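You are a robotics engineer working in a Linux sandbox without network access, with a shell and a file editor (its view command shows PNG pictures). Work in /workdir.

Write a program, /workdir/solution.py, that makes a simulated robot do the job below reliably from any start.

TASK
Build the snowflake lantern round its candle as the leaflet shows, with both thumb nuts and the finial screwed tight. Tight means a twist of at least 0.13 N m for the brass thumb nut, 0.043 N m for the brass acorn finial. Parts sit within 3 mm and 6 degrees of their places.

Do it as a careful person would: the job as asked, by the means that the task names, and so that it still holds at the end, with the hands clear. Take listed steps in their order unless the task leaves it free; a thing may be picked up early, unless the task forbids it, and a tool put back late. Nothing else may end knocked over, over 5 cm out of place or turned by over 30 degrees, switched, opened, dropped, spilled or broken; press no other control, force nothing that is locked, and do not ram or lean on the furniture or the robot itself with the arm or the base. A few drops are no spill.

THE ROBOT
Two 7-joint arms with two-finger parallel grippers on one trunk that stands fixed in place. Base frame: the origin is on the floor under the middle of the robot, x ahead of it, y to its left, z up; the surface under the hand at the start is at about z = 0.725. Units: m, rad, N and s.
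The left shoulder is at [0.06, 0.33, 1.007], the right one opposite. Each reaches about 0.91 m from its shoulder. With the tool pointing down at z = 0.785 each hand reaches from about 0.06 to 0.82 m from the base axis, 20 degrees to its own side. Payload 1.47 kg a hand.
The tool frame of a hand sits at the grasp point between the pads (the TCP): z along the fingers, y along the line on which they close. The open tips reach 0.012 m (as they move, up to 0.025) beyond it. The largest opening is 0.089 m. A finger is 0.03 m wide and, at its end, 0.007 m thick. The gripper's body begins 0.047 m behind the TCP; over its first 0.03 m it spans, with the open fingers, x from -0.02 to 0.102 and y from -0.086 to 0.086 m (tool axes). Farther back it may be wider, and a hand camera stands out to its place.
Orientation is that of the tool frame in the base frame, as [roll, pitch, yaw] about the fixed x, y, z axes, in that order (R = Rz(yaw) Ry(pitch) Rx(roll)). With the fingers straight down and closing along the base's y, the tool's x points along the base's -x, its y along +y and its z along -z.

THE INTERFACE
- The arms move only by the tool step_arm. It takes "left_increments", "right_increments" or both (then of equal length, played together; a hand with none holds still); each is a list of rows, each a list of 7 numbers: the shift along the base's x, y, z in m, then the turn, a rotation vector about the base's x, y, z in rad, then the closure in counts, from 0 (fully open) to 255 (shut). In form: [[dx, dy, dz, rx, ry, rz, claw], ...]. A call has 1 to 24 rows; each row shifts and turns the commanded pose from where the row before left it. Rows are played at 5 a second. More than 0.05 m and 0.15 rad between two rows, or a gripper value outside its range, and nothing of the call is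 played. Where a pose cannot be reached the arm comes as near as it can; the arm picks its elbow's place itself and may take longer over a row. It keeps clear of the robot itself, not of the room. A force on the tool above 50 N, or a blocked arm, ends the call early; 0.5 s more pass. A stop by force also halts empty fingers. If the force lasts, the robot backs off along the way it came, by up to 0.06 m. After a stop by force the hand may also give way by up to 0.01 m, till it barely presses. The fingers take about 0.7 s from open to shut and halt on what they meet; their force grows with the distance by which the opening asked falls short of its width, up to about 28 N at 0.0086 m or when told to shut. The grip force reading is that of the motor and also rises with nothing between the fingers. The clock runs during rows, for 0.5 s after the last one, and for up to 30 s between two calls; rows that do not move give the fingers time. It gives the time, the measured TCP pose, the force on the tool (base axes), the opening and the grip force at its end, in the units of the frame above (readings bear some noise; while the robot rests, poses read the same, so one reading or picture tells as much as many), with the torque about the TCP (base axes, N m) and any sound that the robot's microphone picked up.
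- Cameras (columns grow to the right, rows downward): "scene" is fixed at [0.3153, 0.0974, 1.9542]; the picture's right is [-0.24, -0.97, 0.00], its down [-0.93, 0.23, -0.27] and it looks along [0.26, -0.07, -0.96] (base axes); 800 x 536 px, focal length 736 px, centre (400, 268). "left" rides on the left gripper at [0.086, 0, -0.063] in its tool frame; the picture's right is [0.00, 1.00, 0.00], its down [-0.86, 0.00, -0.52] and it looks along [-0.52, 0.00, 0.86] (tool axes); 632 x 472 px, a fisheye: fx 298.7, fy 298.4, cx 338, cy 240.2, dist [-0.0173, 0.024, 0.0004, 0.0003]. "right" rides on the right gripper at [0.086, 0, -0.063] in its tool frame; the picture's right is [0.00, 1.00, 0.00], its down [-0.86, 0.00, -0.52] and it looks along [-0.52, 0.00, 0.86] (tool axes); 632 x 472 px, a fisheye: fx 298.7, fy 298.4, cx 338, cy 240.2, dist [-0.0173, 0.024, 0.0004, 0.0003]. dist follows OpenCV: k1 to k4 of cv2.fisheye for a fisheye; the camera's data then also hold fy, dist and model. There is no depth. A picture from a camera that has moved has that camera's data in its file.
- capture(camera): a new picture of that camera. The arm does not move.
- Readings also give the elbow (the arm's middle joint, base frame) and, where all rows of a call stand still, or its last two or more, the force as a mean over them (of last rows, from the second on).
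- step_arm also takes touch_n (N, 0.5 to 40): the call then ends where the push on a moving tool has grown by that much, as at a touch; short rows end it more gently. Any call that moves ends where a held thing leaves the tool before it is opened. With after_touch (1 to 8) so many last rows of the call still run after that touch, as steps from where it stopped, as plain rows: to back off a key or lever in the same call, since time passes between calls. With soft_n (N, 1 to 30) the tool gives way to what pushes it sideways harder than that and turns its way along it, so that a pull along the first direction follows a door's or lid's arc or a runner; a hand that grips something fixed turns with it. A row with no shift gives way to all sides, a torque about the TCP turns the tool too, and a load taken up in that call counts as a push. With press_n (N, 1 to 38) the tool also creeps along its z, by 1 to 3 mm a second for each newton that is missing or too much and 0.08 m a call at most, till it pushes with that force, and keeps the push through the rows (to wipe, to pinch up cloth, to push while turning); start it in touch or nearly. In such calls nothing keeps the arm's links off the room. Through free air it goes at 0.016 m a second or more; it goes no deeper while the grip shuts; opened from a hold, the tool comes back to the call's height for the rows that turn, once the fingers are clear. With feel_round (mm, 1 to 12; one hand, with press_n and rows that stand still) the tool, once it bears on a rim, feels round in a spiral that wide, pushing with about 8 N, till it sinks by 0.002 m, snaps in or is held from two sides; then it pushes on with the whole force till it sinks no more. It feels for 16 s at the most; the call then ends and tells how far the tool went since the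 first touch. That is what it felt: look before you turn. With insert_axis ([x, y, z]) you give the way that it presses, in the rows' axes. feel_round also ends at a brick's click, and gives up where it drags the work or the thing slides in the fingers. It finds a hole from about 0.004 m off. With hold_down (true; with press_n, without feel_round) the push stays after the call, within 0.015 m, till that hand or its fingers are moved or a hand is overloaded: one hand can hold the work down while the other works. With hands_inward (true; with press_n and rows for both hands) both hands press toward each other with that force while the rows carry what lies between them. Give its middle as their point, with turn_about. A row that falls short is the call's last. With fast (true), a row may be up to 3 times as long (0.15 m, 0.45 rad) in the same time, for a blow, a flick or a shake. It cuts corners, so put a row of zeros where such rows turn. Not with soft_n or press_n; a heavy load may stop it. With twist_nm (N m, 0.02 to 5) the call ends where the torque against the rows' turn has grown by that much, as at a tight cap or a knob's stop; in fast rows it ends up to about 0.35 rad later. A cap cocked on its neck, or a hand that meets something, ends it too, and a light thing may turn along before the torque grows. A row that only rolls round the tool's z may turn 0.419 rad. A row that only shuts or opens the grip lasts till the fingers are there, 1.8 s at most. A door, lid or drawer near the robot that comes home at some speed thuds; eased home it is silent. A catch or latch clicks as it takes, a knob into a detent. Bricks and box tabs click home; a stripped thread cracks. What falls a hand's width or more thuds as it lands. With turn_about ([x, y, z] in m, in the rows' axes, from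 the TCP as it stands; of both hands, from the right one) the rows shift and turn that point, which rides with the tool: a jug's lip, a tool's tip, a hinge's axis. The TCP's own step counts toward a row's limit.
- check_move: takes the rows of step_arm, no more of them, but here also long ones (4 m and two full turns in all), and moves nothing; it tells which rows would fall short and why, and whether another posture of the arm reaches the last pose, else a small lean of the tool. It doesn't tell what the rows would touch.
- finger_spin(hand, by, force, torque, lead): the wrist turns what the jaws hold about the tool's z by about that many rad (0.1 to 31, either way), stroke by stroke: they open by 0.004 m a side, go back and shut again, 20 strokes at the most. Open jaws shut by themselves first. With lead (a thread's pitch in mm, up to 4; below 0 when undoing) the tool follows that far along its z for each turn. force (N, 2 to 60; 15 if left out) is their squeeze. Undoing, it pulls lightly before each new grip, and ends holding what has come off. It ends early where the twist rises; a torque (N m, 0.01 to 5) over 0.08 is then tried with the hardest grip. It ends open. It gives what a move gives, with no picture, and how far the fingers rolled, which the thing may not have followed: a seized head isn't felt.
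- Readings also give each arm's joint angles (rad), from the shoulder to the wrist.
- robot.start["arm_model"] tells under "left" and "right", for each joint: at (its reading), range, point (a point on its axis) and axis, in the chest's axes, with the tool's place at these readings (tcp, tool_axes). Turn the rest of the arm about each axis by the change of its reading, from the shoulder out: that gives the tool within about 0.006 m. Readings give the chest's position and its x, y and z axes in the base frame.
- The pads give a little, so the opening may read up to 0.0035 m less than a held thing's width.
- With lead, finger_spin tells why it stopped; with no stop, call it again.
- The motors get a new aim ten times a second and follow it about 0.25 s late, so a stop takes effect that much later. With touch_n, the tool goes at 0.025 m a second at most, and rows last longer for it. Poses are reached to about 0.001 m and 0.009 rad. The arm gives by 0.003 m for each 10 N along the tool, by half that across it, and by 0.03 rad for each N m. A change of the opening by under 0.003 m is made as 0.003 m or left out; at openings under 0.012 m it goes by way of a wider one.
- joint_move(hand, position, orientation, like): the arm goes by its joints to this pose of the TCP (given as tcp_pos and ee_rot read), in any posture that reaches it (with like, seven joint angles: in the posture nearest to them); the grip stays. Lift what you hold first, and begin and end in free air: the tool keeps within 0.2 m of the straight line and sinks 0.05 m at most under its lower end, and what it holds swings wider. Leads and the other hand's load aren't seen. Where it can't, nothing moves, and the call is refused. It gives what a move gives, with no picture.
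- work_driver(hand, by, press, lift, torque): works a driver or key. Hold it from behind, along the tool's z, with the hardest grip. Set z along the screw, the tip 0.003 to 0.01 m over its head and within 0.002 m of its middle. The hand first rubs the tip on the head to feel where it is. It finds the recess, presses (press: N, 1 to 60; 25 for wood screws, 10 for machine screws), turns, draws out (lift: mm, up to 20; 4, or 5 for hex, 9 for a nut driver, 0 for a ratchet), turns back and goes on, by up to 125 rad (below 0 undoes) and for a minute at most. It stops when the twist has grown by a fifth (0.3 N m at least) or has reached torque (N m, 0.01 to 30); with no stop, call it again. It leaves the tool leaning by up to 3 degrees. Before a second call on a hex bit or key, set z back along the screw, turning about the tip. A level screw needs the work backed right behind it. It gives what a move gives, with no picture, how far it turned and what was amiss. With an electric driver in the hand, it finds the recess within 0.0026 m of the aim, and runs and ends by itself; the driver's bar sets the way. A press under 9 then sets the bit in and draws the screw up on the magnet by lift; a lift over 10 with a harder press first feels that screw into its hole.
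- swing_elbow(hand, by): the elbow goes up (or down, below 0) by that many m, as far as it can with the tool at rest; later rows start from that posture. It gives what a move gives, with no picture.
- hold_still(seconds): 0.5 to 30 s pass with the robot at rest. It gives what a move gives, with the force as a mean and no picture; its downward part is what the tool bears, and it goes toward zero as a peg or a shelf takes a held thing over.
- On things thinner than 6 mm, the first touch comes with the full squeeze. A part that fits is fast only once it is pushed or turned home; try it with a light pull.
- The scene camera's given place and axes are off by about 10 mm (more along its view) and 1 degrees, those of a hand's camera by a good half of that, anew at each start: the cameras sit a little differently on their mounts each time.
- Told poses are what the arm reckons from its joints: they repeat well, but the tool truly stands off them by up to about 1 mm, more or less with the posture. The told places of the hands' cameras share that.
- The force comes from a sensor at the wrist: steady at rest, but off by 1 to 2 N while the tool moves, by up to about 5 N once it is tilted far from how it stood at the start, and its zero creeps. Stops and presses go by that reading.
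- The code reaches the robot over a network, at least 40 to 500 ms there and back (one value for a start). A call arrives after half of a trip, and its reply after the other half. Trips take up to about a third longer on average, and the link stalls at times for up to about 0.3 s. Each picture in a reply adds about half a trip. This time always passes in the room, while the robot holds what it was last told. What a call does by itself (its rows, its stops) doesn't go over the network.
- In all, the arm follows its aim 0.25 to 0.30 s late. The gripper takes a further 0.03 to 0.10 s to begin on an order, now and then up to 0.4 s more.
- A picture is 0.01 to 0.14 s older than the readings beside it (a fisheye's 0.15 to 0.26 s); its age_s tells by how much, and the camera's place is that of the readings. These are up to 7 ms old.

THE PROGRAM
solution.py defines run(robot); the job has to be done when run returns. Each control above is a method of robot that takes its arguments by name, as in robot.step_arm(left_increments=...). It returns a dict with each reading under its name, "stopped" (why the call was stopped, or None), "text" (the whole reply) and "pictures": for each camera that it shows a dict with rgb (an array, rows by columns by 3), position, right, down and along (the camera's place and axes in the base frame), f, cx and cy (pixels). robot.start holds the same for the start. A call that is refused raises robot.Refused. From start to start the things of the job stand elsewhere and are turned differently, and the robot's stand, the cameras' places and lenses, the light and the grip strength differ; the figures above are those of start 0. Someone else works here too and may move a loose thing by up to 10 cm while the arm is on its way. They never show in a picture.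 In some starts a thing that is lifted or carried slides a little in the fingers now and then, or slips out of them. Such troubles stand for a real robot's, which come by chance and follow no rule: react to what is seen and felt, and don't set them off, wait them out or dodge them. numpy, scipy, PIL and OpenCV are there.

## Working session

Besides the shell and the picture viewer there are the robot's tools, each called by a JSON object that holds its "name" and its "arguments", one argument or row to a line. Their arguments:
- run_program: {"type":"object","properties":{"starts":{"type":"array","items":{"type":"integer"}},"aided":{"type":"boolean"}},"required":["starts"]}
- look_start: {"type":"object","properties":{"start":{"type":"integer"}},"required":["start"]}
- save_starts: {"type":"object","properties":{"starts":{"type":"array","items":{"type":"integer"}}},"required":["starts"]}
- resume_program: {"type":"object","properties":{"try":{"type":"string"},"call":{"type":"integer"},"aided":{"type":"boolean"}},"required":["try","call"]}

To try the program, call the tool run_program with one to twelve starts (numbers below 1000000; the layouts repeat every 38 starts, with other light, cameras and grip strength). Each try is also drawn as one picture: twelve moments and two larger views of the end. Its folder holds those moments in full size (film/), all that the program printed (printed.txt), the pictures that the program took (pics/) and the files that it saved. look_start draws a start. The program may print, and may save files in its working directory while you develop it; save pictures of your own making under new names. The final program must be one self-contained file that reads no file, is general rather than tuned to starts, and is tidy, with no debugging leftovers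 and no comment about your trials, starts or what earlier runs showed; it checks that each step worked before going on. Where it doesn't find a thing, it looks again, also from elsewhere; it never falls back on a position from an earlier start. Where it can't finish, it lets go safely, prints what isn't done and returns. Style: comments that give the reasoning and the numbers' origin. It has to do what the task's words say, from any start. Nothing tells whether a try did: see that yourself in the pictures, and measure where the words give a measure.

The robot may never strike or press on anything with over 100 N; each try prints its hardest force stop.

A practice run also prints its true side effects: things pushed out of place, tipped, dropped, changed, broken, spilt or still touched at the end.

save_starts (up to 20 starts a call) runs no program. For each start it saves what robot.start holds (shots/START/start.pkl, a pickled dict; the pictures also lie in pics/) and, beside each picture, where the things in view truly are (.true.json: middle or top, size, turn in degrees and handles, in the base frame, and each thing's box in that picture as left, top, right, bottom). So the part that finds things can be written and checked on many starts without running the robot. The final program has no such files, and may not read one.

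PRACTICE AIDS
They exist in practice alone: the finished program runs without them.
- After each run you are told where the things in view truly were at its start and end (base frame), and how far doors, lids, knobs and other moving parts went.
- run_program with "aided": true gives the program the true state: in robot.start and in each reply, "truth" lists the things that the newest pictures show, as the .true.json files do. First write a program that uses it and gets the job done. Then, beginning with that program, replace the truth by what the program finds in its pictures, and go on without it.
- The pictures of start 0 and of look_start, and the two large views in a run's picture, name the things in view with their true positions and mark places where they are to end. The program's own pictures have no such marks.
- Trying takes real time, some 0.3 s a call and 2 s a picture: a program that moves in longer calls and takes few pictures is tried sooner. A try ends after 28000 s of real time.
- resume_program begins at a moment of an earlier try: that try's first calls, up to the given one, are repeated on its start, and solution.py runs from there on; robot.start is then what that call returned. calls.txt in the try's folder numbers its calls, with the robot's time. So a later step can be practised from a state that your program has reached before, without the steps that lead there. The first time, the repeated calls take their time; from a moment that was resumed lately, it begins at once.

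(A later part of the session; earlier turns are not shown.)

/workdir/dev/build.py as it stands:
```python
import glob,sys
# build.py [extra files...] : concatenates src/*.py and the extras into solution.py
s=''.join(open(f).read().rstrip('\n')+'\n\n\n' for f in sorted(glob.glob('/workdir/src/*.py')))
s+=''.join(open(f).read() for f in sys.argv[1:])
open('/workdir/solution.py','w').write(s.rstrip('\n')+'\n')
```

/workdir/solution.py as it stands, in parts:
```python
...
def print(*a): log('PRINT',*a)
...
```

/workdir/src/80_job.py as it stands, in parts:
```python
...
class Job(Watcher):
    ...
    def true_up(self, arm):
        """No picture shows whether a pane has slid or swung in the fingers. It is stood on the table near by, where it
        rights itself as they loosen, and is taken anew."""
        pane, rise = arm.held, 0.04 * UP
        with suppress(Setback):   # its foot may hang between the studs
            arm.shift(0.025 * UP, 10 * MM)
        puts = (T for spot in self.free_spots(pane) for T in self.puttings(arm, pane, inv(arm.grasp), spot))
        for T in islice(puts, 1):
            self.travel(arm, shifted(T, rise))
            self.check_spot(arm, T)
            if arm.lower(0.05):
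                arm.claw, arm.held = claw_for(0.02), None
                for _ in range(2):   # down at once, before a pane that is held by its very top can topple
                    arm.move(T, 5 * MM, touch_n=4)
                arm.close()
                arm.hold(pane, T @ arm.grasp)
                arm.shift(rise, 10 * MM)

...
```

```bash
cd /workdir; cut -c1-170 runs/073_start309/log.txt | grep -v "STOP\|hover" | tail -28
```

```text
 252.4 c146    = see_in_hand None grasp [-0.1, 0.0, 120.7] tilt 0.1  ttilt 1 err [0.1, 0.5, 22.7] yaw 0.3 
 262.2 c153    = lower True (0.0340)<0.4223 -0.1867 1.0136 y15.3 t0.2>[ 0.4 -0.1  0.4] foot 0.8929 
 263.5 c155    look 5 left <0.4224 -0.1867 1.0202 y15.3 t0.1>
 263.5 c155    = see_in_hand None grasp [-0.1, 0.0, 120.7] tilt 0.1  ttilt 0 err [0.4, 0.3, 22.5] yaw 0.3 
 270.0 c159    = lower True (0.0340)<0.4197 -0.1894 1.0136 y15.3 t0.2>[ 0.3 -0.1  0.2] foot 0.8929 
 271.3 c161    look 6 left <0.4198 -0.1896 1.0201 y15.3 t0.1>
 271.3 c161    = see_in_hand None grasp [-0.1, 0.0, 120.7] tilt 0.1  ttilt 0 err [-0.2, 0.4, 22.4] yaw 0.3 
 281.0 c168    = lower True (0.0340)<0.4193 -0.1847 1.0137 y14.9 t0.2>[0.1 0.  0.3] foot 0.8930 
 282.3 c170    look 7 left <0.4194 -0.1846 1.0206 y14.9 t0.2>
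 282.3 c170    = see_in_hand None grasp [-0.1, 0.0, 120.7] tilt 0.2  ttilt 0 err [0.3, 0.2, 21.9] yaw -0.1 
 282.3 c170    true_up left
 287.9 c174     look 8 left <0.4516 0.0602 0.8860 y-29.8 t0.2>
 287.9 c174     = see_in_hand None grasp [-0.1, 0.0, 120.7] tilt 0.2  ttilt 0 err [0.3, -0.6, 22.3] yaw 0.2 
 293.1 c175     = lower True (0.0500)<0.4515 0.0601 0.8681 y-29.8 t0.3>[ 0.2 -0.1  0.1] foot 0.7474 
 300.5 c180  PRINT Setback: the pane does not go into its seat
 300.5 c180  draw_back
 300.5 c180  build_in pane
 300.5 c180   bring left
 300.5 c180    park right
 304.2 c183    look 9 left <0.4139 -0.1887 1.0293 y15.4 t0.2>
 304.2 c183    = see_in_hand None grasp [0.3, -0.6, 120.6] tilt 0.4  ttilt 0 err [0.1, 0.3, -0.3] yaw 0.1 
 304.2 c183    = see 0.0008 frame <0.3999 -0.1344 0.7250 y15.2 t0.0> ttilt 0 err [-0.1, 0.6, -12.0] yaw 0.2 
 304.2 c183   = bring <-0.0000 -0.0560 0.0200 y180.0 t0.0>  
 304.2 c183   set_in left <0.4146 -0.1885 0.7450 y-164.8 t0.0> 0.1500 0.0010
 315.6 c187    = lower False (0.0340)<0.4148 -0.1882 0.9860 y15.7 t0.3>[ 0.1  0.1 -1. ] foot 0.8654 
 323.4 c189    = lower False (0.1164,0.0040,8)<0.4149 -0.1882 0.8691 y15.7 t0.3>[ 0.3  0.1 -1. ] foot 0.7485 
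 325.6 c190    = lower True (0.0090)<0.4151 -0.1882 0.8656 y15.7 t0.3>[0.3 0.2 0.3] foot 0.7450 
 328.5 c192  END
```

```bash
cd /workdir; sed -i 's/arm.hold(pane, T @ arm.grasp)/arm.hold(pane, arm.at @ arm.grasp)/' src/80_job.py; python dev/build.py dev/trace.py dev/resume.py; echo "dict(run='052_start187',call=250,script='s_hold.py',until='rim')" > dev/res.txt; sed -n 146,162p runs/052_start187/log.txt | cut -c1-150 | grep -c pane
```

```text
2
```

{"name": "resume_program", "arguments": {
  "try": "052_start187",
  "call": 250,
  "aided": true
}}

```text
start 187: the program ran to its end; ended at 1449 s after 686 calls; force stops 0; side effects: none; picture: runs/074_start187/film.png
truly, at the start (base frame, m): red lantern frame middle [0.512, -0.077, 0.81], turned -142.0 degrees; cream church candle middle [0.713, -0.208, 0.772], turned -30.0 degrees; snowflake pane middle [0.619, 0.169, 0.793], turned -108.0 degrees; snowflake pane middle [0.664, 0.154, 0.793], turned -108.0 degrees; snowflake pane middle [0.706, 0.14, 0.793], turned -108.0 degrees; snowflake pane middle [0.751, 0.125, 0.793], turned -108.0 degrees; red top rim middle [0.699, -0.396, 0.731], turned 164.0 degrees; green lantern roof middle [0.772, 0.384, 0.761], turned -88.0 degrees; brass thumb nut middle [0.677, -0.137, 0.732], turned 5.0 degrees; brass thumb nut middle [0.49, -0.266, 0.732], turned -115.0 degrees; brass acorn finial middle [0.619, 0.324, 0.737], turned 38.0 degrees
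truly, at the end (base frame, m): red lantern frame middle [0.512, -0.077, 0.81], turned -142.0 degrees; cream church candle middle [0.511, -0.077, 0.785], turned -3.0 degrees; snowflake pane middle [0.546, -0.121, 0.807], turned 37.0 degrees; snowflake pane middle [0.478, -0.033, 0.807], turned -142.0 degrees; snowflake pane middle [0.556, -0.042, 0.807], turned -52.0 degrees; snowflake pane middle [0.467, -0.111, 0.807], turned 128.0 degrees; red top rim middle [0.699, -0.396, 0.731], turned 164.0 degrees; green lantern roof middle [0.772, 0.384, 0.761], turned -88.0 degrees; brass thumb nut middle [0.677, -0.137, 0.732], turned 5.0 degrees; brass thumb nut middle [0.49, -0.266, 0.732], turned -115.0 degrees; brass acorn finial middle [0.619, 0.324, 0.737], turned 38.0 degrees; pane holder middle [0.685, 0.147, 0.739], turned -108.0 degrees; snowflake lantern leaflet middle [0.925, -0.041, 0.858], turned -89.0 degrees
```

```bash
cd /workdir; cut -c1-170 runs/074_start187/log.txt | grep -v "STOP\|hover\|look" | tail -42
```

```text
1212.3 c774    = lower True (0.0340)<0.5481 -0.1227 1.0150 y37.5 t23.5>[ 0.6  1.1 -0.2] foot 0.8944 
1213.7 c776    = see_in_hand None grasp [42.7, 0.0, 112.9] tilt 0.4  ttilt 1 err [6.3, 5.1, -0.8] yaw -0.4 
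1223.0 c782    = lower True (0.0340)<0.5460 -0.1197 1.0154 y37.7 t23.1>[ 0.6  1.4 -0.4] foot 0.8948 
1224.4 c784    = see_in_hand None grasp [42.7, 0.0, 112.9] tilt 0.3  ttilt 0 err [6.1, 5.8, -0.2] yaw -0.4 
1234.8 c791    = lower True (0.0340)<0.5436 -0.1239 1.0156 y37.5 t22.7>[ 0.6  1.  -0.5] foot 0.8950 
1236.2 c793    = see_in_hand None grasp [42.7, 0.0, 112.9] tilt 0.5  ttilt 0 err [6.6, 4.5, 0.4] yaw -0.4 
1247.0 c800    = lower True (0.0340)<0.5508 -0.1193 1.0148 y37.5 t23.4>[ 0.6  1.1 -0.5] foot 0.8942 
1248.4 c802    = see_in_hand None grasp [42.7, 0.0, 112.9] tilt 0.3  ttilt 1 err [6.6, 4.4, 0.2] yaw -0.4 
1259.1 c809    = lower True (0.0340)<0.5427 -0.1239 1.0156 y37.5 t22.6>[ 0.6  1.3 -0.7] foot 0.8950 
1260.5 c811    = see_in_hand None grasp [42.7, 0.0, 112.9] tilt 0.5  ttilt 0 err [6.4, 5.6, -0.2] yaw -0.4 
1267.6 c815    = lower True (0.0340)<0.5512 -0.1178 1.0148 y37.5 t23.3>[ 0.6  1.3 -0.6] foot 0.8942 
1269.0 c817    = see_in_hand None grasp [42.7, 0.0, 112.9] tilt 0.2  ttilt 1 err [6.1, 5.1, 0.4] yaw -0.5 
1279.8 c824    = lower True (0.0340)<0.5423 -0.1247 1.0155 y37.5 t22.7>[ 0.7  1.2 -0.7] foot 0.8949 
1281.2 c826    = see_in_hand None grasp [42.7, 0.0, 112.9] tilt 0.5  ttilt 0 err [6.0, 5.3, -0.0] yaw -0.5 
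1292.2 c833    = lower True (0.0340)<0.5510 -0.1175 1.0150 y37.5 t23.3>[ 0.3  1.2 -0.7] foot 0.8944 
1293.7 c835    = see_in_hand None grasp [42.7, 0.0, 112.9] tilt 0.3  ttilt 1 err [6.7, 5.2, 0.0] yaw -0.4 
1304.6 c842    = lower True (0.0340)<0.5428 -0.1246 1.0151 y37.6 t23.4>[ 0.4  1.2 -0.5] foot 0.8945 
1306.0 c844    = see_in_hand None grasp [42.7, 0.0, 112.9] tilt 0.3  ttilt 1 err [6.7, 5.2, 0.0] yaw -0.4 
1317.0 c851    = lower True (0.0340)<0.5516 -0.1163 1.0152 y37.5 t23.1>[ 0.6  1.1 -0.4] foot 0.8946 
1318.5 c853    = see_in_hand None grasp [42.7, 0.0, 112.9] tilt 0.4  ttilt 1 err [6.7, 5.2, -0.2] yaw -0.3 
1324.5 c856    = lower True (0.0340)<0.5422 -0.1251 1.0150 y37.6 t23.3>[ 0.6  1.2 -0.8] foot 0.8944 
1325.9 c858    = see_in_hand None grasp [42.7, 0.0, 112.9] tilt 0.2  ttilt 1 err [6.4, 4.6, 0.2] yaw -0.4 
1336.9 c865    = lower True (0.0340)<0.5527 -0.1168 1.0153 y37.8 t22.9>[ 0.8  1.4 -0.7] foot 0.8947 
1338.3 c867    = see_in_hand None grasp [42.7, 0.0, 112.9] tilt 0.4  ttilt 0 err [7.0, 4.8, -0.3] yaw -0.3 
1349.4 c874    = lower True (0.0340)<0.5407 -0.1251 1.0152 y37.6 t23.2>[ 0.6  1.1 -0.7] foot 0.8946 
1350.8 c876    = see_in_hand None grasp [42.7, 0.0, 112.9] tilt 0.2  ttilt 1 err [6.6, 4.9, 0.0] yaw -0.4 
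1356.9 c879    = lower True (0.0340)<0.5533 -0.1162 1.0152 y37.5 t22.9>[ 0.6  0.9 -0.5] foot 0.8946 
1358.3 c881    = see_in_hand None grasp [42.7, 0.0, 112.9] tilt 0.1  ttilt 0 err [6.4, 4.8, 0.3] yaw -0.5 
1369.4 c888    = lower True (0.0340)<0.5405 -0.1263 1.0151 y37.7 t23.2>[ 0.8  1.1 -0.8] foot 0.8945 
1370.8 c890    = see_in_hand None grasp [42.7, 0.0, 112.9] tilt 0.3  ttilt 1 err [6.1, 4.8, -0.1] yaw -0.4 
1382.2 c897    = lower True (0.0340)<0.5550 -0.1155 1.0141 y37.5 t22.8>[ 1.5  1.4 -1.4] foot 0.8935 
1383.7 c899    = see_in_hand None grasp [42.7, 0.0, 112.9] tilt 0.1  ttilt 0 err [6.8, 4.6, -0.3] yaw -0.3 
1394.7 c906    = lower True (0.0340)<0.5407 -0.1260 1.0148 y37.6 t23.6>[ 0.4  1.3 -0.9] foot 0.8942 
1396.1 c908    = see_in_hand None grasp [42.7, 0.0, 112.9] tilt 0.6  ttilt 1 err [6.2, 4.5, -0.1] yaw -0.4 
1404.0 c912    = lower True (0.0340)<0.5549 -0.1139 1.0130 y37.5 t23.1>[ 0.9  1.5 -0.8] foot 0.8924 
1405.4 c914    = see_in_hand None grasp [42.7, 0.0, 112.9] tilt 0.2  ttilt 1 err [6.2, 4.6, -0.3] yaw -0.4 
1416.5 c921    = lower True (0.0340)<0.5386 -0.1288 1.0153 y37.7 t22.8>[ 0.4  1.2 -0.4] foot 0.8947 
1417.9 c923    = see_in_hand None grasp [42.7, 0.0, 112.9] tilt 0.4  ttilt 0 err [6.6, 5.3, 0.4] yaw -0.4 
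1435.3 c931    = lower False (0.0340)<0.5570 -0.1129 0.9862 y37.2 t23.4>[ 0.4  1.2 -1.8] foot 0.8656 
1443.2 c933    = lower False (0.1166,0.0040,8)<0.5571 -0.1136 0.8692 y37.2 t23.3>[-0.1  1.  -1.9] foot 0.7486 
1445.3 c934    = lower True (0.0090)<0.5571 -0.1135 0.8660 y37.2 t23.3>[-0.2  1.  -0.5] foot 0.7454 
1448.4 c936  END
```

```bash
cd /workdir; grep -E "see_in_hand|true_up|PRINT|build_in|set_in|lower True" runs/074_start187/log.txt | sed -E 's/.*c([0-9]+) +/\1 /; s/= see_in_hand None grasp.*ttilt/t/; s/= lower True.*foot/f/; s/ yaw.*//' | cut -c1-60 | tr '\n' ';' | cut -c1-3500
```

```text
250 build_in pane;253 t 5 err [6.1, 1.9, 27.3];253 set_in right <0.5428 -0.1248 0.7450 y-142.5 t0.0> 0.1500;258 f 0.8949 ;260 t 5 err [6.5, 1.6, 25.8];266 f 0.8952 ;268 t 5 err [7.2, 1.0, 27.0];271 f 0.8944 ;273 t 6 err [7.2, 1.6, 26.7];280 f 0.8951 ;282 t 6 err [6.9, 1.2, 26.6];287 f 0.8944 ;289 t 6 err [7.5, 2.1, 26.4];296 f 0.8943 ;298 t 7 err [8.3, 0.5, 26.2];301 f 0.8911 ;303 t 8 err [9.1, 1.0, 25.9];303 true_up right;307 t 7 err [4.4, -6.9, 26.6];308 f 0.7560 ;313 PRINT Setback: the pane does not go into its seat;313 build_in pane;316 t 2 err [3.0, 4.5, 25.0];316 set_in right <0.5428 -0.1245 0.7450 y-142.4 t0.0> 0.1500;323 f 0.8973 ;325 t 2 err [2.2, 4.7, 26.1];330 f 0.8966 ;332 t 2 err [2.7, 5.4, 25.3];338 f 0.8970 ;340 t 2 err [2.8, 5.2, 26.0];343 f 0.8965 ;345 t 2 err [3.5, 4.8, 25.4];352 f 0.8968 ;354 t 2 err [3.1, 5.5, 26.0];360 f 0.8973 ;362 t 2 err [2.7, 4.4, 25.8];369 f 0.8965 ;371 t 3 err [2.9, 6.1, 26.4];378 f 0.8966 ;380 t 3 err [3.0, 5.8, 25.4];387 f 0.8970 ;389 t 2 err [3.2, 4.9, 24.9];392 f 0.8966 ;394 t 2 err [3.2, 5.9, 25.5];397 f 0.8967 ;399 t 2 err [3.2, 5.0, 25.9];405 f 0.8968 ;407 t 2 err [2.3, 6.1, 25.8];414 f 0.8967 ;416 t 3 err [2.7, 5.7, 25.8];419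 f 0.8966 ;421 t 2 err [3.4, 5.5, 25.2];425 f 0.8968 ;427 t 2 err [3.7, 5.0, 26.2];434 f 0.8965 ;436 t 2 err [3.1, 5.1, 25.8];442 f 0.8964 ;444 t 2 err [3.3, 5.6, 26.3];451 f 0.8967 ;453 t 2 err [3.5, 4.8, 25.6];460 f 0.8967 ;462 t 2 err [3.8, 5.8, 26.3];468 f 0.8967 ;470 t 2 err [3.6, 5.5, 26.3];477 f 0.8972 ;479 t 2 err [2.8, 5.1, 26.0];486 f 0.8967 ;488 t 2 err [2.6, 5.0, 26.4];494 f 0.8971 ;496 t 2 err [2.4, 4.7, 25.7];503 f 0.8974 ;505 t 2 err [2.4, 4.8, 26.3];508 f 0.8968 ;510 t 2 err [2.5, 4.8, 25.7];510 true_up right;514 t 2 err [5.0, -0.7, 26.0];515 f 0.7511 ;520 PRINT Setback: the pane does not go into its seat;520 build_in pane;523 t 3 err [7.1, 5.0, 3.9];523 set_in right <0.5426 -0.1252 0.7450 y-142.6 t0.0> 0.1500;530 f 0.8970 ;532 t 3 err [6.1, 5.5, 3.6];538 f 0.8973 ;540 t 2 err [6.6, 5.1, 4.4];546 f 0.8966 ;548 t 3 err [6.4, 5.2, 4.3];555 f 0.8967 ;557 t 3 err [6.5, 5.2, 3.4];564 f 0.8966 ;566 t 3 err [6.8, 4.9, 3.5];572 f 0.8966 ;574 t 3 err [6.7, 4.9, 3.9];581 f 0.8997 ;583 t 3 err [7.0, 5.4, 6.4];587 f 0.9005 ;589 t 2 err [6.3, 4.6, 7.2];592 f 0.8995 ;594 t 3 err [6.7, 5.2, 6.2];601 f 0.9002 ;603 t 2 err [7.1, 5.3, 7.3];608 f 0.8993 ;610 t 3 err [6.8, 5.3, 7.0];617 f 0.8999 ;619 t 3 err [6.3, 4.6, 6.9];625 f 0.8997 ;627 t 2 err [6.9, 5.2, 6.2];634 f 0.8998 ;636 t 3 err [6.1, 4.8, 6.8];643 f 0.8996 ;645 t 2 err [6.3, 5.3, 6.6];652 f 0.9000 ;654 t 3 err [6.9, 4.9, 6.7];657 f 0.8996 ;659 t 2 err [6.8, 4.7, 6.8];662 f 0.9003 ;664 t 3 err [6.4, 4.5, 6.9];671 f 0.8996 ;673 t 2 err [6.3, 4.7, 6.3];676 f 0.9001 ;678 t 3 err [6.7, 5.0, 6.3];685 f 0.8993 ;687 t 3 err [6.4, 5.5, 6.2];693 f 0.9000 ;695 t 3 err [6.8, 5.7, 7.2];702 f 0.8994 ;704 t 3 err [6.5, 4.7, 6.5];707 f 0.9004 ;709 t 3 err [5.9, 5.3, 7.0];713 f 0.8995 ;715 t 2 err [6.5, 5.0, 6.4];715 true_up right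;719 t 2 err [7.2, -3.8, 7.4];721 f 0.7339 ;726 PRINT Setback: the pane does not go into its seat;726 build_in pane;729 t 1 err [6.3, 5.4, -0.5];729 set_in right <0.5433 -0.1240 0.7450 y-142.4 t0.0> 0.1500;736 f 0.8944 ;738 t 1 err [6.3, 4.5, -0.2];740 f 0.8948 ;742 t 0 err [6.6, 4.7, -0.1];748 f 0.8945 ;750 t 1 err [6.8, 4.9, 0.7];757 f 0.8942 ;759 t 1 err [6.6, 4.9, 0.3];766 f 0.8948 ;768 t 0 err [5.8, 4.6, -0.2];774 f 0.8944 ;776 t 1 err [6.3, 5.1, -0.8];782 f 0.8948 ;784 t 0 err [6.1, 5.8, -0.
```

```bash
cd /workdir; grep -A7 "true_up" runs/074_start187/log.txt | grep -v see_in | cut -c1-200; grep -E "^(30[7-9]|31[0-3]) " runs/074_start187/calls.txt | head; ls runs/074_start187/pics | head -40 | tr '\n' ' '
```

```text
 557.6 c303    true_up right
 564.9 c307     look 8 right <0.4565 0.1170 0.8852 y-30.1 t22.8>
 568.7 c308      STOP in row 13 (right hand): the force on the tool changed by as mu [0.4562, 0.1177, 0.8766] [0.3, 0.9, 0.1] [-0.08, 0.04, 0.05] {}
 568.7 c308     = lower True (0.0500)<0.4562 0.1177 0.8766 y-30.0 t22.8>[0.3 0.9 0.1] foot 0.7560 
 576.8 c313  PRINT Setback: the pane does not go into its seat
 576.8 c313  draw_back
 576.8 c313  build_in pane
--
 840.2 c510    true_up right
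 847.3 c514     look 35 right <0.4552 0.1167 0.8856 y-29.7 t23.1>
 852.1 c515      STOP in row 18 (right hand): the force on the tool changed by as mu [0.4559, 0.1176, 0.8717] [0.3, 0.7, 0.0] [-0.06, 0.03, 0.04] {}
 852.1 c515     = lower True (0.0500)<0.4559 0.1176 0.8717 y-29.7 t23.0>[0.3 0.7 0. ] foot 0.7511 
 860.2 c520  PRINT Setback: the pane does not go into its seat
 860.2 c520  draw_back
 860.2 c520  build_in pane
--
1122.0 c715    true_up right
1129.1 c719     look 62 right <0.4562 0.1180 0.8860 y-29.7 t22.8>
1138.3 c721      STOP in row 11 (right hand): the force on the tool changed by as mu [0.4568, 0.118, 0.8545] [0.3, 0.9, -0.1] [-0.14, 0.04, 0.06] {}
1138.3 c721     = lower True (0.0500)<0.4568 0.1180 0.8545 y-29.7 t22.8>[ 0.3  0.9 -0.1] foot 0.7339 
1145.7 c726  PRINT Setback: the pane does not go into its seat
1145.7 c726  draw_back
1145.7 c726  build_in pane
307 565.1 s capture
308 568.7 s step_arm
309 571.1 s step_arm
310 572.3 s step_arm
311 573.5 s step_arm
312 574.8 s step_arm
313 576.8 s step_arm
290_right.json 290_right.png 293_right.json 293_right.png 300_right.json 300_right.png 308_right.json 308_right.png 314_right.json 314_right.png 323_right.json 323_right.png 330_right.json 330_right.png 340_right.json 340_right.png 345_right.json 345_right.png 349_right.json 349_right.png 359_right.json 359_right.png 368_right.json 368_right.png 376_right.json 376_right.png 384_right.json 384_right.png 389_right.json 389_right.png 399_right.json 399_right.png 407_right.json 407_right.png 416_right.json 416_right.png 426_right.json 426_right.png 435_right.json 435_right.png 
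```

```bash
cd /workdir; python dev/build.py; python dev/tidy.py; diff -r dev/src_064 src
```

```text
lines 2159 long []
once []
unused in track {'clear'}
suspicious []
diff -r dev/src_064/10_geom.py src/10_geom.py
15c15
< from itertools import cycle, permutations, product
---
> from itertools import cycle, islice, permutations, product
diff -r dev/src_064/20_parts.py src/20_parts.py
120c120,121
<         self.fell, self.failed_grips, self.rolled = False, [], 0.   # rolled: how far it has been screwed
---
>         self.fell, self.failed_grips = False, []
>         self.rolled, self.stubbed = 0., 0   # how far it has been screwed, and how often it has landed too high
diff -r dev/src_064/80_job.py src/80_job.py
10c10,11
< # The spots at which a part is tried, in steps of what it may miss by: round its seat, or along it.
---
> # The spots at which a part is tried, in steps of what it may miss by: round its seat, or along it. A pane has 2 mm
> # of play across its grooves, and misses them that way only where it has slid; it is its length that only just fits.
12a14
> ALONG[5:5] = 2 * heading(np.pi / 2), -2 * heading(np.pi / 2)
62a65,72
>     def check_spot(self, arm, put):
>         """Look before the held thing is set down: it may have slid, and something may have been moved to its spot."""
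>         thing, view = arm.held, arm.look()
>         self.see_in_hand(arm, view)
>         self.notice(view)
>         if self.gap(apply(put @ arm.grasp, thing.kind.skin), [thing]).min() < 0.01:
>             raise Setback(f'the spot for the {thing.name} is no longer free')
> 
67,72c77
<         view = arm.look()
<         self.see_in_hand(arm, view)
<         self.notice(view)
<         T = put @ arm.grasp
<         if self.gap(apply(T, thing.kind.skin), [thing]).min() < 0.01:
<             raise Setback(f'the spot for the {thing.name} is no longer free')
---
>         self.check_spot(arm, put)
74c79,80
<         over = np.r_[apply(T, thing.kind.shape.points), apply(put, hand_skin(thing.kind.width))][:, 2].min() - TABLE
---
>         points = np.r_[apply(arm.grasp, thing.kind.shape.points), hand_skin(thing.kind.width)]
>         over = apply(put, points)[:, 2].min() - TABLE
164c170
<         self.let_go(arm, (0.02 - excess()) * UP)
---
>         self.let_go(arm, max(0, 0.02 - excess()) * UP)
172,173c178,179
<         """No picture shows whether a pane has swung in the fingers. It is stood on the holder beside a free slot,
<         where it rights itself as they loosen."""
---
>         """No picture shows whether a pane has slid or swung in the fingers. It is stood on the table near by, where it
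>         rights itself as they loosen, and is taken anew."""
175c181
<         with suppress(Setback):   # it may also have slid, and hang between the studs
---
>         with suppress(Setback):   # its foot may hang between the studs
177,179c183,184
<         spots = [slot @ pose((0, 0.01, HOLDER.height - SLOT_FLOOR)) for slot in self.free_slots()]
<         for _, T, spot in by_effort((self.effort(arm, T, rise, 0.02, [pane]), T, spot)
<                                     for spot in spots for T in tool_poses(PANE, spot, arm.grasp))[:1]:
---
>         puts = (T for spot in self.free_spots(pane) for T in self.puttings(arm, pane, inv(arm.grasp), spot))
>         for T in islice(puts, 1):
181c186,187
<             if self.see(arm, self.holder) < 5 * MM and arm.lower(0.05):
---
>             self.check_spot(arm, T)
>             if arm.lower(0.05):
186c192
<                 arm.hold(pane, spot)
---
>                 arm.hold(pane, arm.at @ arm.grasp)
193d198
<         # A pane's grooves are wide; it is its length that only just fits.
216a222,226
>             # A pane that keeps landing well over the posts has slid or swung, and each touch swings it further.
>             if thing.kind is PANE and height > POST_TOP - BASE_TOP + 8 * MM:
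>                 thing.stubbed += 1
>                 if thing.stubbed == 7:
>                     break
336,337c346,347
<                 if base is self.frame:
<                     self.travel(arm, shifted(place @ inv(arm.grasp), 0.05 * UP))
---
>                 if base is self.frame:   # from high up, since it may have jammed at the top of its grooves
>                     self.travel(arm, shifted(place @ inv(arm.grasp), self.headroom(PANE, inv(base.T) @ place) * UP))
341c351
<         raise Failure('a pane has fallen over, and is too wide to be picked up flat')
---
>         raise Failure('a pane has fallen over or jammed, and cannot be picked up so')
```

```bash
cd /workdir; cp -r src dev/src_075; for r in 044 045 046 047 048 050 051 052 057 059 061; do n=$(ls -d runs/${r}_start* 2>/dev/null | wc -l); [ $n -gt 3 ] || continue; echo "== $r ($n)"; for d in runs/${r}_start*; do grep -q "All parts" $d/log.txt || echo "$(basename $d) $(grep PRINT $d/log.txt | sed 's/.*PRINT //' | uniq | tail -3 | cut -c1-70 | tr '\n' '|')"; done; done; echo; grep -l "the pane slipped" runs/0[3-6]*/log.txt | while read f; do echo "$(dirname $f | xargs basename) $(grep -c 'the pane slipped' $f) $(grep -c 'a pane has fallen' $f)"; done | tr '\n' ';'
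```

```text
== 044 (12)
044_start143 Setback: the right arm did not get to the end of its path: it fell sho|Setback: the rim did not come to rest on the table|Not built in: rim, nut, other nut, roof, finial|
== 046 (12)
046_start149 Setback: no way to bring the pane to its place|Setback: the fingers did not close on the pane as they should|Not built in: pane, pane, rim, nut, other nut, roof, finial|
== 047 (12)
047_start164 Setback: the pane does not go into its seat|Setback: the pane could not be brought over its seat|Not built in: pane, pane, pane, rim, nut, other nut, roof, finial|
== 051 (12)
== 052 (12)
052_start181 Not done: the other nut is on its stud, but does not screw down tight|Not screwed tight: other nut|Not built in: roof, finial|
052_start187 Setback: no way to bring the pane to its place|Setback: the fingers did not close on the pane as they should|Not built in: pane, rim, nut, other nut, roof, finial|
== 057 (12)
057_start199 Setback: the other nut slipped out of the fingers|Setback: the other nut has not been found|Not built in: other nut, roof, finial|
057_start203 Setback: the pane slipped out of the fingers|Not done: a pane has fallen over, and is too wide to be picked up flat|Not built in: pane, pane, pane, rim, nut, other nut, roof, finial|
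== 059 (10)
059_start208 Setback: the other nut slipped out of the fingers|Setback: no way to bring the other nut to its place|Not built in: other nut, roof, finial|
059_start211 Setback: the other nut slipped out of the fingers|Setback: no way to bring the other nut to its place|Not built in: other nut, roof, finial|
== 061 (10)
061_start215 Setback: the nut is upside down|Setback: no way to bring the other nut to its place|Not built in: nut, other nut, roof, finial|
061_start216 Not done: the nut is on its stud, but does not screw down tight|Not screwed tight: nut|Not built in: roof, finial|
061_start219 Not done: the nut is on its stud, but does not screw down tight|Not screwed tight: nut|Not built in: other nut, roof, finial|
061_start221 Setback: the finial slipped out of the fingers|Setback: the finial has not been found|Not built in: finial|
061_start223 Setback: no free way for the left arm|Not screwed tight: other nut|Not built in: roof, finial|

036_start119 1 0;038_start121 1 1;038_start123 1 0;038_start126 1 0;044_start139 1 0;046_start149 1 0;051_start174 1 0;052_start187 1 0;055_start187 1 1;057_start203 1 1;058_start203 1 0;059_start211 1 0;061_start216 1 0;061_start219 1 0;061_start223 1 0;
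```

{"name": "run_program", "arguments": {
  "starts": [312,313,314,315,316,317,318,319,320,321,322,323],
  "aided": false
}}

```text
start 312: the program ran to its end; ended at 1308 s after 496 calls; force stops 0; side effects: none; picture: runs/075_start312/film.png
truly, at the start (base frame, m): red lantern frame middle [0.611, 0.05, 0.81], turned -167.0 degrees; cream church candle middle [0.459, -0.251, 0.772], turned 168.0 degrees; snowflake pane middle [0.588, 0.275, 0.793], turned -95.0 degrees; snowflake pane middle [0.635, 0.271, 0.793], turned -95.0 degrees; snowflake pane middle [0.679, 0.267, 0.793], turned -95.0 degrees; snowflake pane middle [0.727, 0.263, 0.793], turned -95.0 degrees; red top rim middle [0.655, -0.356, 0.731], turned -46.0 degrees; green lantern roof middle [0.548, 0.444, 0.761], turned -55.0 degrees; brass thumb nut middle [0.438, -0.122, 0.732], turned -157.0 degrees; brass thumb nut middle [0.688, -0.209, 0.732], turned -33.0 degrees; brass acorn finial middle [0.817, 0.338, 0.737], turned -99.0 degrees; pane holder middle [0.657, 0.269, 0.739], turned -95.0 degrees
truly, at the end (base frame, m): red lantern frame middle [0.611, 0.048, 0.81], turned -166.0 degrees; snowflake pane middle [0.557, 0.034, 0.807], turned -76.0 degrees; red top rim middle [0.611, 0.048, 0.877], turned -166.0 degrees; green lantern roof middle [0.611, 0.048, 0.911], turned -76.0 degrees; brass thumb nut middle [0.652, 0.115, 0.89], turned 85.0 degrees; brass thumb nut middle [0.57, -0.02, 0.89], turned -53.0 degrees; brass acorn finial middle [0.611, 0.048, 0.955], turned -166.0 degrees
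All parts are in.

start 313: the program ran to its end; ended at 1215 s after 477 calls; force stops 0; side effects: none; picture: runs/075_start313/film.png
truly, at the start (base frame, m): red lantern frame middle [0.597, -0.019, 0.81], turned -108.0 degrees; cream church candle middle [0.759, -0.008, 0.772], turned 36.0 degrees; snowflake pane middle [0.557, 0.176, 0.793], turned -97.0 degrees; snowflake pane middle [0.605, 0.17, 0.793], turned -97.0 degrees; snowflake pane middle [0.648, 0.165, 0.793], turned -97.0 degrees; snowflake pane middle [0.696, 0.159, 0.793], turned -97.0 degrees; red top rim middle [0.726, -0.305, 0.731], turned 103.0 degrees; green lantern roof middle [0.711, 0.455, 0.761], turned 164.0 degrees; brass thumb nut middle [0.69, -0.147, 0.732], turned -49.0 degrees; brass thumb nut middle [0.771, 0.134, 0.732], turned 178.0 degrees; brass acorn finial middle [0.616, 0.304, 0.737], turned 138.0 degrees; pane holder middle [0.627, 0.167, 0.739], turned -97.0 degrees
truly, at the end (base frame, m): red lantern frame middle [0.596, -0.019, 0.81], turned -108.0 degrees; cream church candle middle [0.596, -0.019, 0.785], turned 64.0 degrees; snowflake pane middle [0.65, -0.036, 0.807], turned -108.0 degrees; snowflake pane middle [0.58, -0.073, 0.807], turned -18.0 degrees; snowflake pane middle [0.614, 0.034, 0.807], turned -18.0 degrees; snowflake pane middle [0.543, -0.002, 0.807], turned -108.0 degrees; red top rim middle [0.596, -0.02, 0.877], turned 72.0 degrees; green lantern roof middle [0.596, -0.02, 0.911], turned -107.0 degrees; brass thumb nut middle [0.56, 0.051, 0.89], turned -60.0 degrees; brass thumb nut middle [0.633, -0.09, 0.89], turned -30.0 degrees; brass acorn finial middle [0.596, -0.02, 0.955], turned 75.0 degrees
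All parts are in.

start 314: the program ran to its end; ended at 1152 s after 445 calls; force stops 0; side effects: none; picture: runs/075_start314/film.png
truly, at the start (base frame, m): red lantern frame middle [0.525, -0.114, 0.81], turned -93.0 degrees; cream church candle middle [0.661, -0.191, 0.772], turned -179.0 degrees; snowflake pane middle [0.522, 0.132, 0.793], turned -90.0 degrees; snowflake pane middle [0.57, 0.132, 0.793], turned -90.0 degrees; snowflake pane middle [0.614, 0.132, 0.793], turned -90.0 degrees; snowflake pane middle [0.662, 0.132, 0.793], turned -90.0 degrees; red top rim middle [0.597, -0.395, 0.731], turned 47.0 degrees; green lantern roof middle [0.779, 0.286, 0.761], turned -29.0 degrees; brass thumb nut middle [0.444, 0.079, 0.732], turned 39.0 degrees; brass thumb nut middle [0.57, -0.264, 0.732], turned -142.0 degrees; brass acorn finial middle [0.747, 0.18, 0.737], turned -27.0 degrees
truly, at the end (base frame, m): red lantern frame middle [0.524, -0.114, 0.81], turned -93.0 degrees; snowflake pane middle [0.527, -0.057, 0.807], turned 177.0 degrees; snowflake pane middle [0.469, -0.111, 0.807], turned 87.0 degrees; red top rim middle [0.525, -0.114, 0.877], turned 87.0 degrees; green lantern roof middle [0.525, -0.114, 0.911], turned 88.0 degrees; brass thumb nut middle [0.472, -0.055, 0.89], turned 67.0 degrees; brass thumb nut middle [0.577, -0.172, 0.89], turned -175.0 degrees; brass acorn finial middle [0.525, -0.114, 0.955], turned -54.0 degrees
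All parts are in.

start 315: the program ran to its end; ended at 1396 s after 549 calls; force stops 0; side effects: none; picture: runs/075_start315/film.png
truly, at the start (base frame, m): red lantern frame middle [0.475, -0.024, 0.81], turned -111.0 degrees; cream church candle middle [0.667, 0.092, 0.772], turned -34.0 degrees; snowflake pane middle [0.542, 0.232, 0.793], turned -87.0 degrees; snowflake pane middle [0.589, 0.234, 0.793], turned -87.0 degrees; snowflake pane middle [0.633, 0.237, 0.793], turned -87.0 degrees; snowflake pane middle [0.681, 0.239, 0.793], turned -87.0 degrees; red top rim middle [0.734, -0.295, 0.731], turned 108.0 degrees; green lantern roof middle [0.704, 0.452, 0.761], turned 38.0 degrees; brass thumb nut middle [0.624, -0.162, 0.732], turned -79.0 degrees; brass thumb nut middle [0.735, -0.063, 0.732], turned -55.0 degrees; brass acorn finial middle [0.558, 0.367, 0.737], turned -135.0 degrees; pane holder middle [0.611, 0.235, 0.739], turned -87.0 degrees
truly, at the end (base frame, m): red lantern frame middle [0.475, -0.023, 0.81], turned -111.0 degrees; red top rim middle [0.474, -0.022, 0.877], turned 69.0 degrees; green lantern roof middle [0.474, -0.022, 0.911], turned 160.0 degrees; brass thumb nut middle [0.443, 0.049, 0.89], turned -49.0 degrees; brass thumb nut middle [0.508, -0.095, 0.89], turned -67.0 degrees; brass acorn finial middle [0.474, -0.022, 0.955], turned -163.0 degrees
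Setback: the finial slipped out of the fingers
All parts are in.

start 316: the program ran to its end; ended at 1164 s after 476 calls; force stops 0; side effects: none; picture: runs/075_start316/film.png
truly, at the start (base frame, m): red lantern frame middle [0.566, -0.135, 0.81], turned 70.0 degrees; cream church candle middle [0.614, 0.023, 0.772], turned 4.0 degrees; snowflake pane middle [0.568, 0.131, 0.793], turned -90.0 degrees; snowflake pane middle [0.616, 0.131, 0.793], turned -90.0 degrees; snowflake pane middle [0.659, 0.131, 0.793], turned -90.0 degrees; snowflake pane middle [0.707, 0.13, 0.793], turned -90.0 degrees; red top rim middle [0.51, -0.413, 0.731], turned -163.0 degrees; green lantern roof middle [0.597, 0.28, 0.761], turned 173.0 degrees; brass thumb nut middle [0.632, -0.333, 0.732], turned 98.0 degrees; brass thumb nut middle [0.845, -0.348, 0.732], turned -126.0 degrees; brass acorn finial middle [0.4, 0.136, 0.737], turned -12.0 degrees
truly, at the end (base frame, m): red lantern frame middle [0.566, -0.134, 0.81], turned 70.0 degrees; cream church candle middle [0.566, -0.134, 0.785], turned -19.0 degrees; snowflake pane middle [0.547, -0.187, 0.807], turned 160.0 degrees; snowflake pane middle [0.619, -0.154, 0.807], turned 70.0 degrees; snowflake pane middle [0.514, -0.114, 0.807], turned -111.0 degrees; red top rim middle [0.565, -0.134, 0.877], turned -111.0 degrees; green lantern roof middle [0.565, -0.134, 0.911], turned 69.0 degrees; brass thumb nut middle [0.599, -0.206, 0.89], turned 30.0 degrees; brass thumb nut middle [0.533, -0.062, 0.89], turned 109.0 degrees; brass acorn finial middle [0.565, -0.134, 0.955], turned -48.0 degrees
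All parts are in.

start 317: the program ran to its end; ended at 1443 s after 629 calls; force stops 0; side effects: none; picture: runs/075_start317/film.png
truly, at the start (base frame, m): red lantern frame middle [0.6, 0.052, 0.81], turned -83.0 degrees; cream church candle middle [0.7, -0.148, 0.772], turned -176.0 degrees; snowflake pane middle [0.573, 0.259, 0.793], turned -105.0 degrees; snowflake pane middle [0.62, 0.247, 0.793], turned -105.0 degrees; snowflake pane middle [0.662, 0.235, 0.793], turned -105.0 degrees; snowflake pane middle [0.708, 0.223, 0.793], turned -105.0 degrees; red top rim middle [0.693, -0.33, 0.731], turned 33.0 degrees; green lantern roof middle [0.837, 0.348, 0.761], turned 90.0 degrees; brass thumb nut middle [0.704, -0.076, 0.732], turned -151.0 degrees; brass thumb nut middle [0.744, -0.034, 0.732], turned -5.0 degrees; brass acorn finial middle [0.715, 0.387, 0.737], turned 42.0 degrees; pane holder middle [0.641, 0.241, 0.739], turned -105.0 degrees
truly, at the end (base frame, m): red lantern frame middle [0.601, 0.053, 0.81], turned -82.0 degrees; snowflake pane middle [0.544, 0.045, 0.807], turned -82.0 degrees; red top rim middle [0.6, 0.054, 0.877], turned -82.0 degrees; green lantern roof middle [0.599, 0.053, 0.911], turned -172.0 degrees; brass thumb nut middle [0.537, 0.101, 0.89], turned 77.0 degrees; brass thumb nut middle [0.664, 0.005, 0.89], turned 49.0 degrees; brass acorn finial middle [0.599, 0.053, 0.955], turned -138.0 degrees
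Setback: the rim slipped out of the fingers
Setback: the other nut slipped out of the fingers
All parts are in.

start 318: the program ran to its end; ended at 1610 s after 664 calls; force stops 0; side effects: none; picture: runs/075_start318/film.png
truly, at the start (base frame, m): red lantern frame middle [0.496, 0.005, 0.81], turned -169.0 degrees; cream church candle middle [0.736, 0.039, 0.772], turned -29.0 degrees; snowflake pane middle [0.572, 0.227, 0.793], turned -91.0 degrees; snowflake pane middle [0.62, 0.226, 0.793], turned -91.0 degrees; snowflake pane middle [0.663, 0.225, 0.793], turned -91.0 degrees; snowflake pane middle [0.711, 0.223, 0.793], turned -91.0 degrees; red top rim middle [0.563, -0.313, 0.731], turned -155.0 degrees; green lantern roof middle [0.434, 0.374, 0.761], turned 146.0 degrees; brass thumb nut middle [0.657, -0.183, 0.732], turned 55.0 degrees; brass thumb nut middle [0.636, 0.112, 0.732], turned 3.0 degrees; brass acorn finial middle [0.571, 0.341, 0.737], turned 130.0 degrees
truly, at the end (base frame, m): red lantern frame middle [0.496, 0.006, 0.81], turned -169.0 degrees; cream church candle middle [0.497, 0.007, 0.785], turned -84.0 degrees; snowflake pane middle [0.486, 0.061, 0.807], turned -170.0 degrees; snowflake pane middle [0.441, -0.005, 0.807], turned 101.0 degrees; snowflake pane middle [0.551, 0.016, 0.807], turned -79.0 degrees; snowflake pane middle [0.506, -0.049, 0.807], turned 10.0 degrees; red top rim middle [0.497, 0.006, 0.877], turned -169.0 degrees; green lantern roof middle [0.497, 0.006, 0.911], turned -169.0 degrees; brass thumb nut middle [0.541, 0.071, 0.89], turned -100.0 degrees; brass thumb nut middle [0.451, -0.059, 0.89], turned -36.0 degrees; brass acorn finial middle [0.497, 0.006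, 0.955], turned -164.0 degrees
Setback: the candle slipped out of the fingers
Setback: the roof slipped out of the fingers
Setback: the finial slipped out of the fingers
All parts are in.

start 319: the program ran to its end; ended at 1268 s after 507 calls; force stops 0; side effects: none; picture: runs/075_start319/film.png
truly, at the start (base frame, m): red lantern frame middle [0.561, -0.144, 0.81], turned -102.0 degrees; cream church candle middle [0.419, -0.29, 0.772], turned -32.0 degrees; snowflake pane middle [0.529, 0.049, 0.793], turned -95.0 degrees; snowflake pane middle [0.577, 0.046, 0.793], turned -95.0 degrees; snowflake pane middle [0.621, 0.042, 0.793], turned -95.0 degrees; snowflake pane middle [0.669, 0.039, 0.793], turned -95.0 degrees; red top rim middle [0.545, -0.447, 0.731], turned -92.0 degrees; green lantern roof middle [0.83, 0.162, 0.761], turned -128.0 degrees; brass thumb nut middle [0.705, -0.249, 0.732], turned -104.0 degrees; brass thumb nut middle [0.521, -0.292, 0.732], turned -38.0 degrees; brass acorn finial middle [0.583, 0.247, 0.737], turned 84.0 degrees; pane holder middle [0.599, 0.044, 0.739], turned -95.0 degrees
truly, at the end (base frame, m): red lantern frame middle [0.56, -0.145, 0.81], turned -102.0 degrees; snowflake pane middle [0.573, -0.09, 0.807], turned 168.0 degrees; snowflake pane middle [0.506, -0.134, 0.807], turned -102.0 degrees; red top rim middle [0.561, -0.145, 0.877], turned -102.0 degrees; green lantern roof middle [0.561, -0.145, 0.911], turned 168.0 degrees; brass thumb nut middle [0.603, -0.211, 0.89], turned -84.0 degrees; brass thumb nut middle [0.517, -0.078, 0.89], turned 0.0 degrees; brass acorn finial middle [0.561, -0.145, 0.955], turned -22.0 degrees
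All parts are in.

start 320: the program ran to its end; ended at 1352 s after 521 calls; force stops 0; side effects: none; picture: runs/075_start320/film.png
truly, at the start (base frame, m): red lantern frame middle [0.62, -0.006, 0.81], turned -98.0 degrees; cream church candle middle [0.764, -0.187, 0.772], turned 49.0 degrees; snowflake pane middle [0.565, 0.2, 0.793], turned -99.0 degrees; snowflake pane middle [0.613, 0.192, 0.793], turned -99.0 degrees; snowflake pane middle [0.656, 0.186, 0.793], turned -99.0 degrees; snowflake pane middle [0.703, 0.178, 0.793], turned -99.0 degrees; red top rim middle [0.596, -0.322, 0.731], turned -19.0 degrees; green lantern roof middle [0.639, 0.355, 0.761], turned 172.0 degrees; brass thumb nut middle [0.403, -0.027, 0.732], turned -107.0 degrees; brass thumb nut middle [0.646, -0.189, 0.732], turned 21.0 degrees; brass acorn finial middle [0.765, 0.021, 0.737], turned -139.0 degrees
truly, at the end (base frame, m): red lantern frame middle [0.531, -0.004, 0.81], turned -96.0 degrees; cream church candle middle [0.531, -0.004, 0.785], turned -175.0 degrees; snowflake pane middle [0.476, 0.003, 0.807], turned -96.0 degrees; snowflake pane middle [0.537, 0.052, 0.807], turned -6.0 degrees; snowflake pane middle [0.525, -0.06, 0.807], turned -6.0 degrees; red top rim middle [0.53, -0.003, 0.877], turned 84.0 degrees; green lantern roof middle [0.529, -0.003, 0.911], turned -95.0 degrees; brass thumb nut middle [0.58, -0.065, 0.89], turned 132.0 degrees; brass thumb nut middle [0.481, 0.058, 0.89], turned -65.0 degrees; brass acorn finial middle [0.529, -0.003, 0.955], turned -134.0 degrees
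All parts are in.

start 321: the program ran to its end; ended at 1265 s after 527 calls; force stops 0; side effects: none; picture: runs/075_start321/film.png
truly, at the start (base frame, m): red lantern frame middle [0.463, -0.015, 0.81], turned -13.0 degrees; cream church candle middle [0.642, -0.09, 0.772], turned -106.0 degrees; snowflake pane middle [0.499, 0.266, 0.793], turned -112.0 degrees; snowflake pane middle [0.544, 0.248, 0.793], turned -112.0 degrees; snowflake pane middle [0.584, 0.231, 0.793], turned -112.0 degrees; snowflake pane middle [0.629, 0.213, 0.793], turned -112.0 degrees; red top rim middle [0.761, -0.271, 0.731], turned 90.0 degrees; green lantern roof middle [0.538, 0.481, 0.761], turned -117.0 degrees; brass thumb nut middle [0.547, -0.243, 0.732], turned -54.0 degrees; brass thumb nut middle [0.722, 0.112, 0.732], turned -116.0 degrees; brass acorn finial middle [0.611, 0.035, 0.737], turned 12.0 degrees; pane holder middle [0.564, 0.24, 0.739], turned -112.0 degrees
truly, at the end (base frame, m): red lantern frame middle [0.463, -0.015, 0.81], turned -14.0 degrees; snowflake pane middle [0.408, -0.001, 0.807], turned -104.0 degrees; snowflake pane middle [0.477, 0.04, 0.807], turned 166.0 degrees; red top rim middle [0.463, -0.015, 0.877], turned -14.0 degrees; green lantern roof middle [0.463, -0.015, 0.911], turned -104.0 degrees; brass thumb nut middle [0.395, -0.056, 0.89], turned -22.0 degrees; brass thumb nut middle [0.531, 0.026, 0.89], turned 105.0 degrees; brass acorn finial middle [0.463, -0.015, 0.955], turned -89.0 degrees
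Setback: the pane slipped out of the fingers
All parts are in.

start 322: the program ran to its end; ended at 1398 s after 537 calls; force stops 0; side effects: none; picture: runs/075_start322/film.png
truly, at the start (base frame, m): red lantern frame middle [0.64, 0.004, 0.81], turned 82.0 degrees; cream church candle middle [0.51, -0.036, 0.772], turned 91.0 degrees; snowflake pane middle [0.488, 0.217, 0.793], turned -64.0 degrees; snowflake pane middle [0.531, 0.238, 0.793], turned -64.0 degrees; snowflake pane middle [0.571, 0.257, 0.793], turned -64.0 degrees; snowflake pane middle [0.614, 0.278, 0.793], turned -64.0 degrees; red top rim middle [0.574, -0.228, 0.731], turned -135.0 degrees; green lantern roof middle [0.811, 0.389, 0.761], turned -54.0 degrees; brass thumb nut middle [0.353, 0.017, 0.732], turned 82.0 degrees; brass thumb nut middle [0.712, -0.144, 0.732], turned 132.0 degrees; brass acorn finial middle [0.603, 0.421, 0.737], turned 71.0 degrees; pane holder middle [0.551, 0.248, 0.739], turned -64.0 degrees
truly, at the end (base frame, m): red lantern frame middle [0.553, 0.029, 0.81], turned 83.0 degrees; snowflake pane middle [0.498, 0.035, 0.807], turned 83.0 degrees; red top rim middle [0.552, 0.029, 0.877], turned -97.0 degrees; green lantern roof middle [0.552, 0.03, 0.911], turned -6.0 degrees; brass thumb nut middle [0.602, -0.033, 0.89], turned -39.0 degrees; brass thumb nut middle [0.504, 0.091, 0.89], turned -109.0 degrees; brass acorn finial middle [0.552, 0.03, 0.955], turned -106.0 degrees
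All parts are in.

start 323: the program ran to its end; ended at 1216 s after 507 calls; force stops 0; side effects: none; picture: runs/075_start323/film.png
truly, at the start (base frame, m): red lantern frame middle [0.568, -0.046, 0.81], turned -61.0 degrees; cream church candle middle [0.72, -0.07, 0.772], turned -29.0 degrees; snowflake pane middle [0.568, 0.158, 0.793], turned -94.0 degrees; snowflake pane middle [0.616, 0.154, 0.793], turned -94.0 degrees; snowflake pane middle [0.66, 0.151, 0.793], turned -94.0 degrees; snowflake pane middle [0.707, 0.147, 0.793], turned -94.0 degrees; red top rim middle [0.641, -0.25, 0.731], turned -1.0 degrees; green lantern roof middle [0.727, 0.39, 0.761], turned -93.0 degrees; brass thumb nut middle [0.38, -0.344, 0.732], turned -73.0 degrees; brass thumb nut middle [0.432, -0.211, 0.732], turned -60.0 degrees; brass acorn finial middle [0.511, 0.389, 0.737], turned 136.0 degrees
truly, at the end (base frame, m): red lantern frame middle [0.567, -0.046, 0.81], turned -61.0 degrees; snowflake pane middle [0.54, 0.003, 0.807], turned -151.0 degrees; red top rim middle [0.567, -0.048, 0.877], turned -61.0 degrees; green lantern roof middle [0.567, -0.047, 0.911], turned 29.0 degrees; brass thumb nut middle [0.643, -0.068, 0.89], turned 105.0 degrees; brass thumb nut middle [0.491, -0.025, 0.89], turned 2.0 degrees; brass acorn finial middle [0.567, -0.047, 0.955], turned 117.0 degrees
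All parts are in.
```

```bash
cd /workdir; cmp solution.py runs/075_start312/solution.py && echo same; python - <<'E'
import cv2,numpy as np,glob
ims=[]
for n in range(312,324):
    f=sorted(glob.glob(f'runs/075_start{n}/film/*.png'))[-1]
    im=cv2.imread(f); cv2.putText(im,str(n),(25,30),0,1,(0,255,255),2); ims.append(im)
print(ims[0].shape)
for k in (0,1):
    s=ims[6*k:6*k+6]
    cv2.imwrite(f'view/end075_{k}.png',np.vstack([np.hstack(s[i:i+2]) for i in (0,2,4)]))
E
```

```text
same
(400, 640, 3)
```

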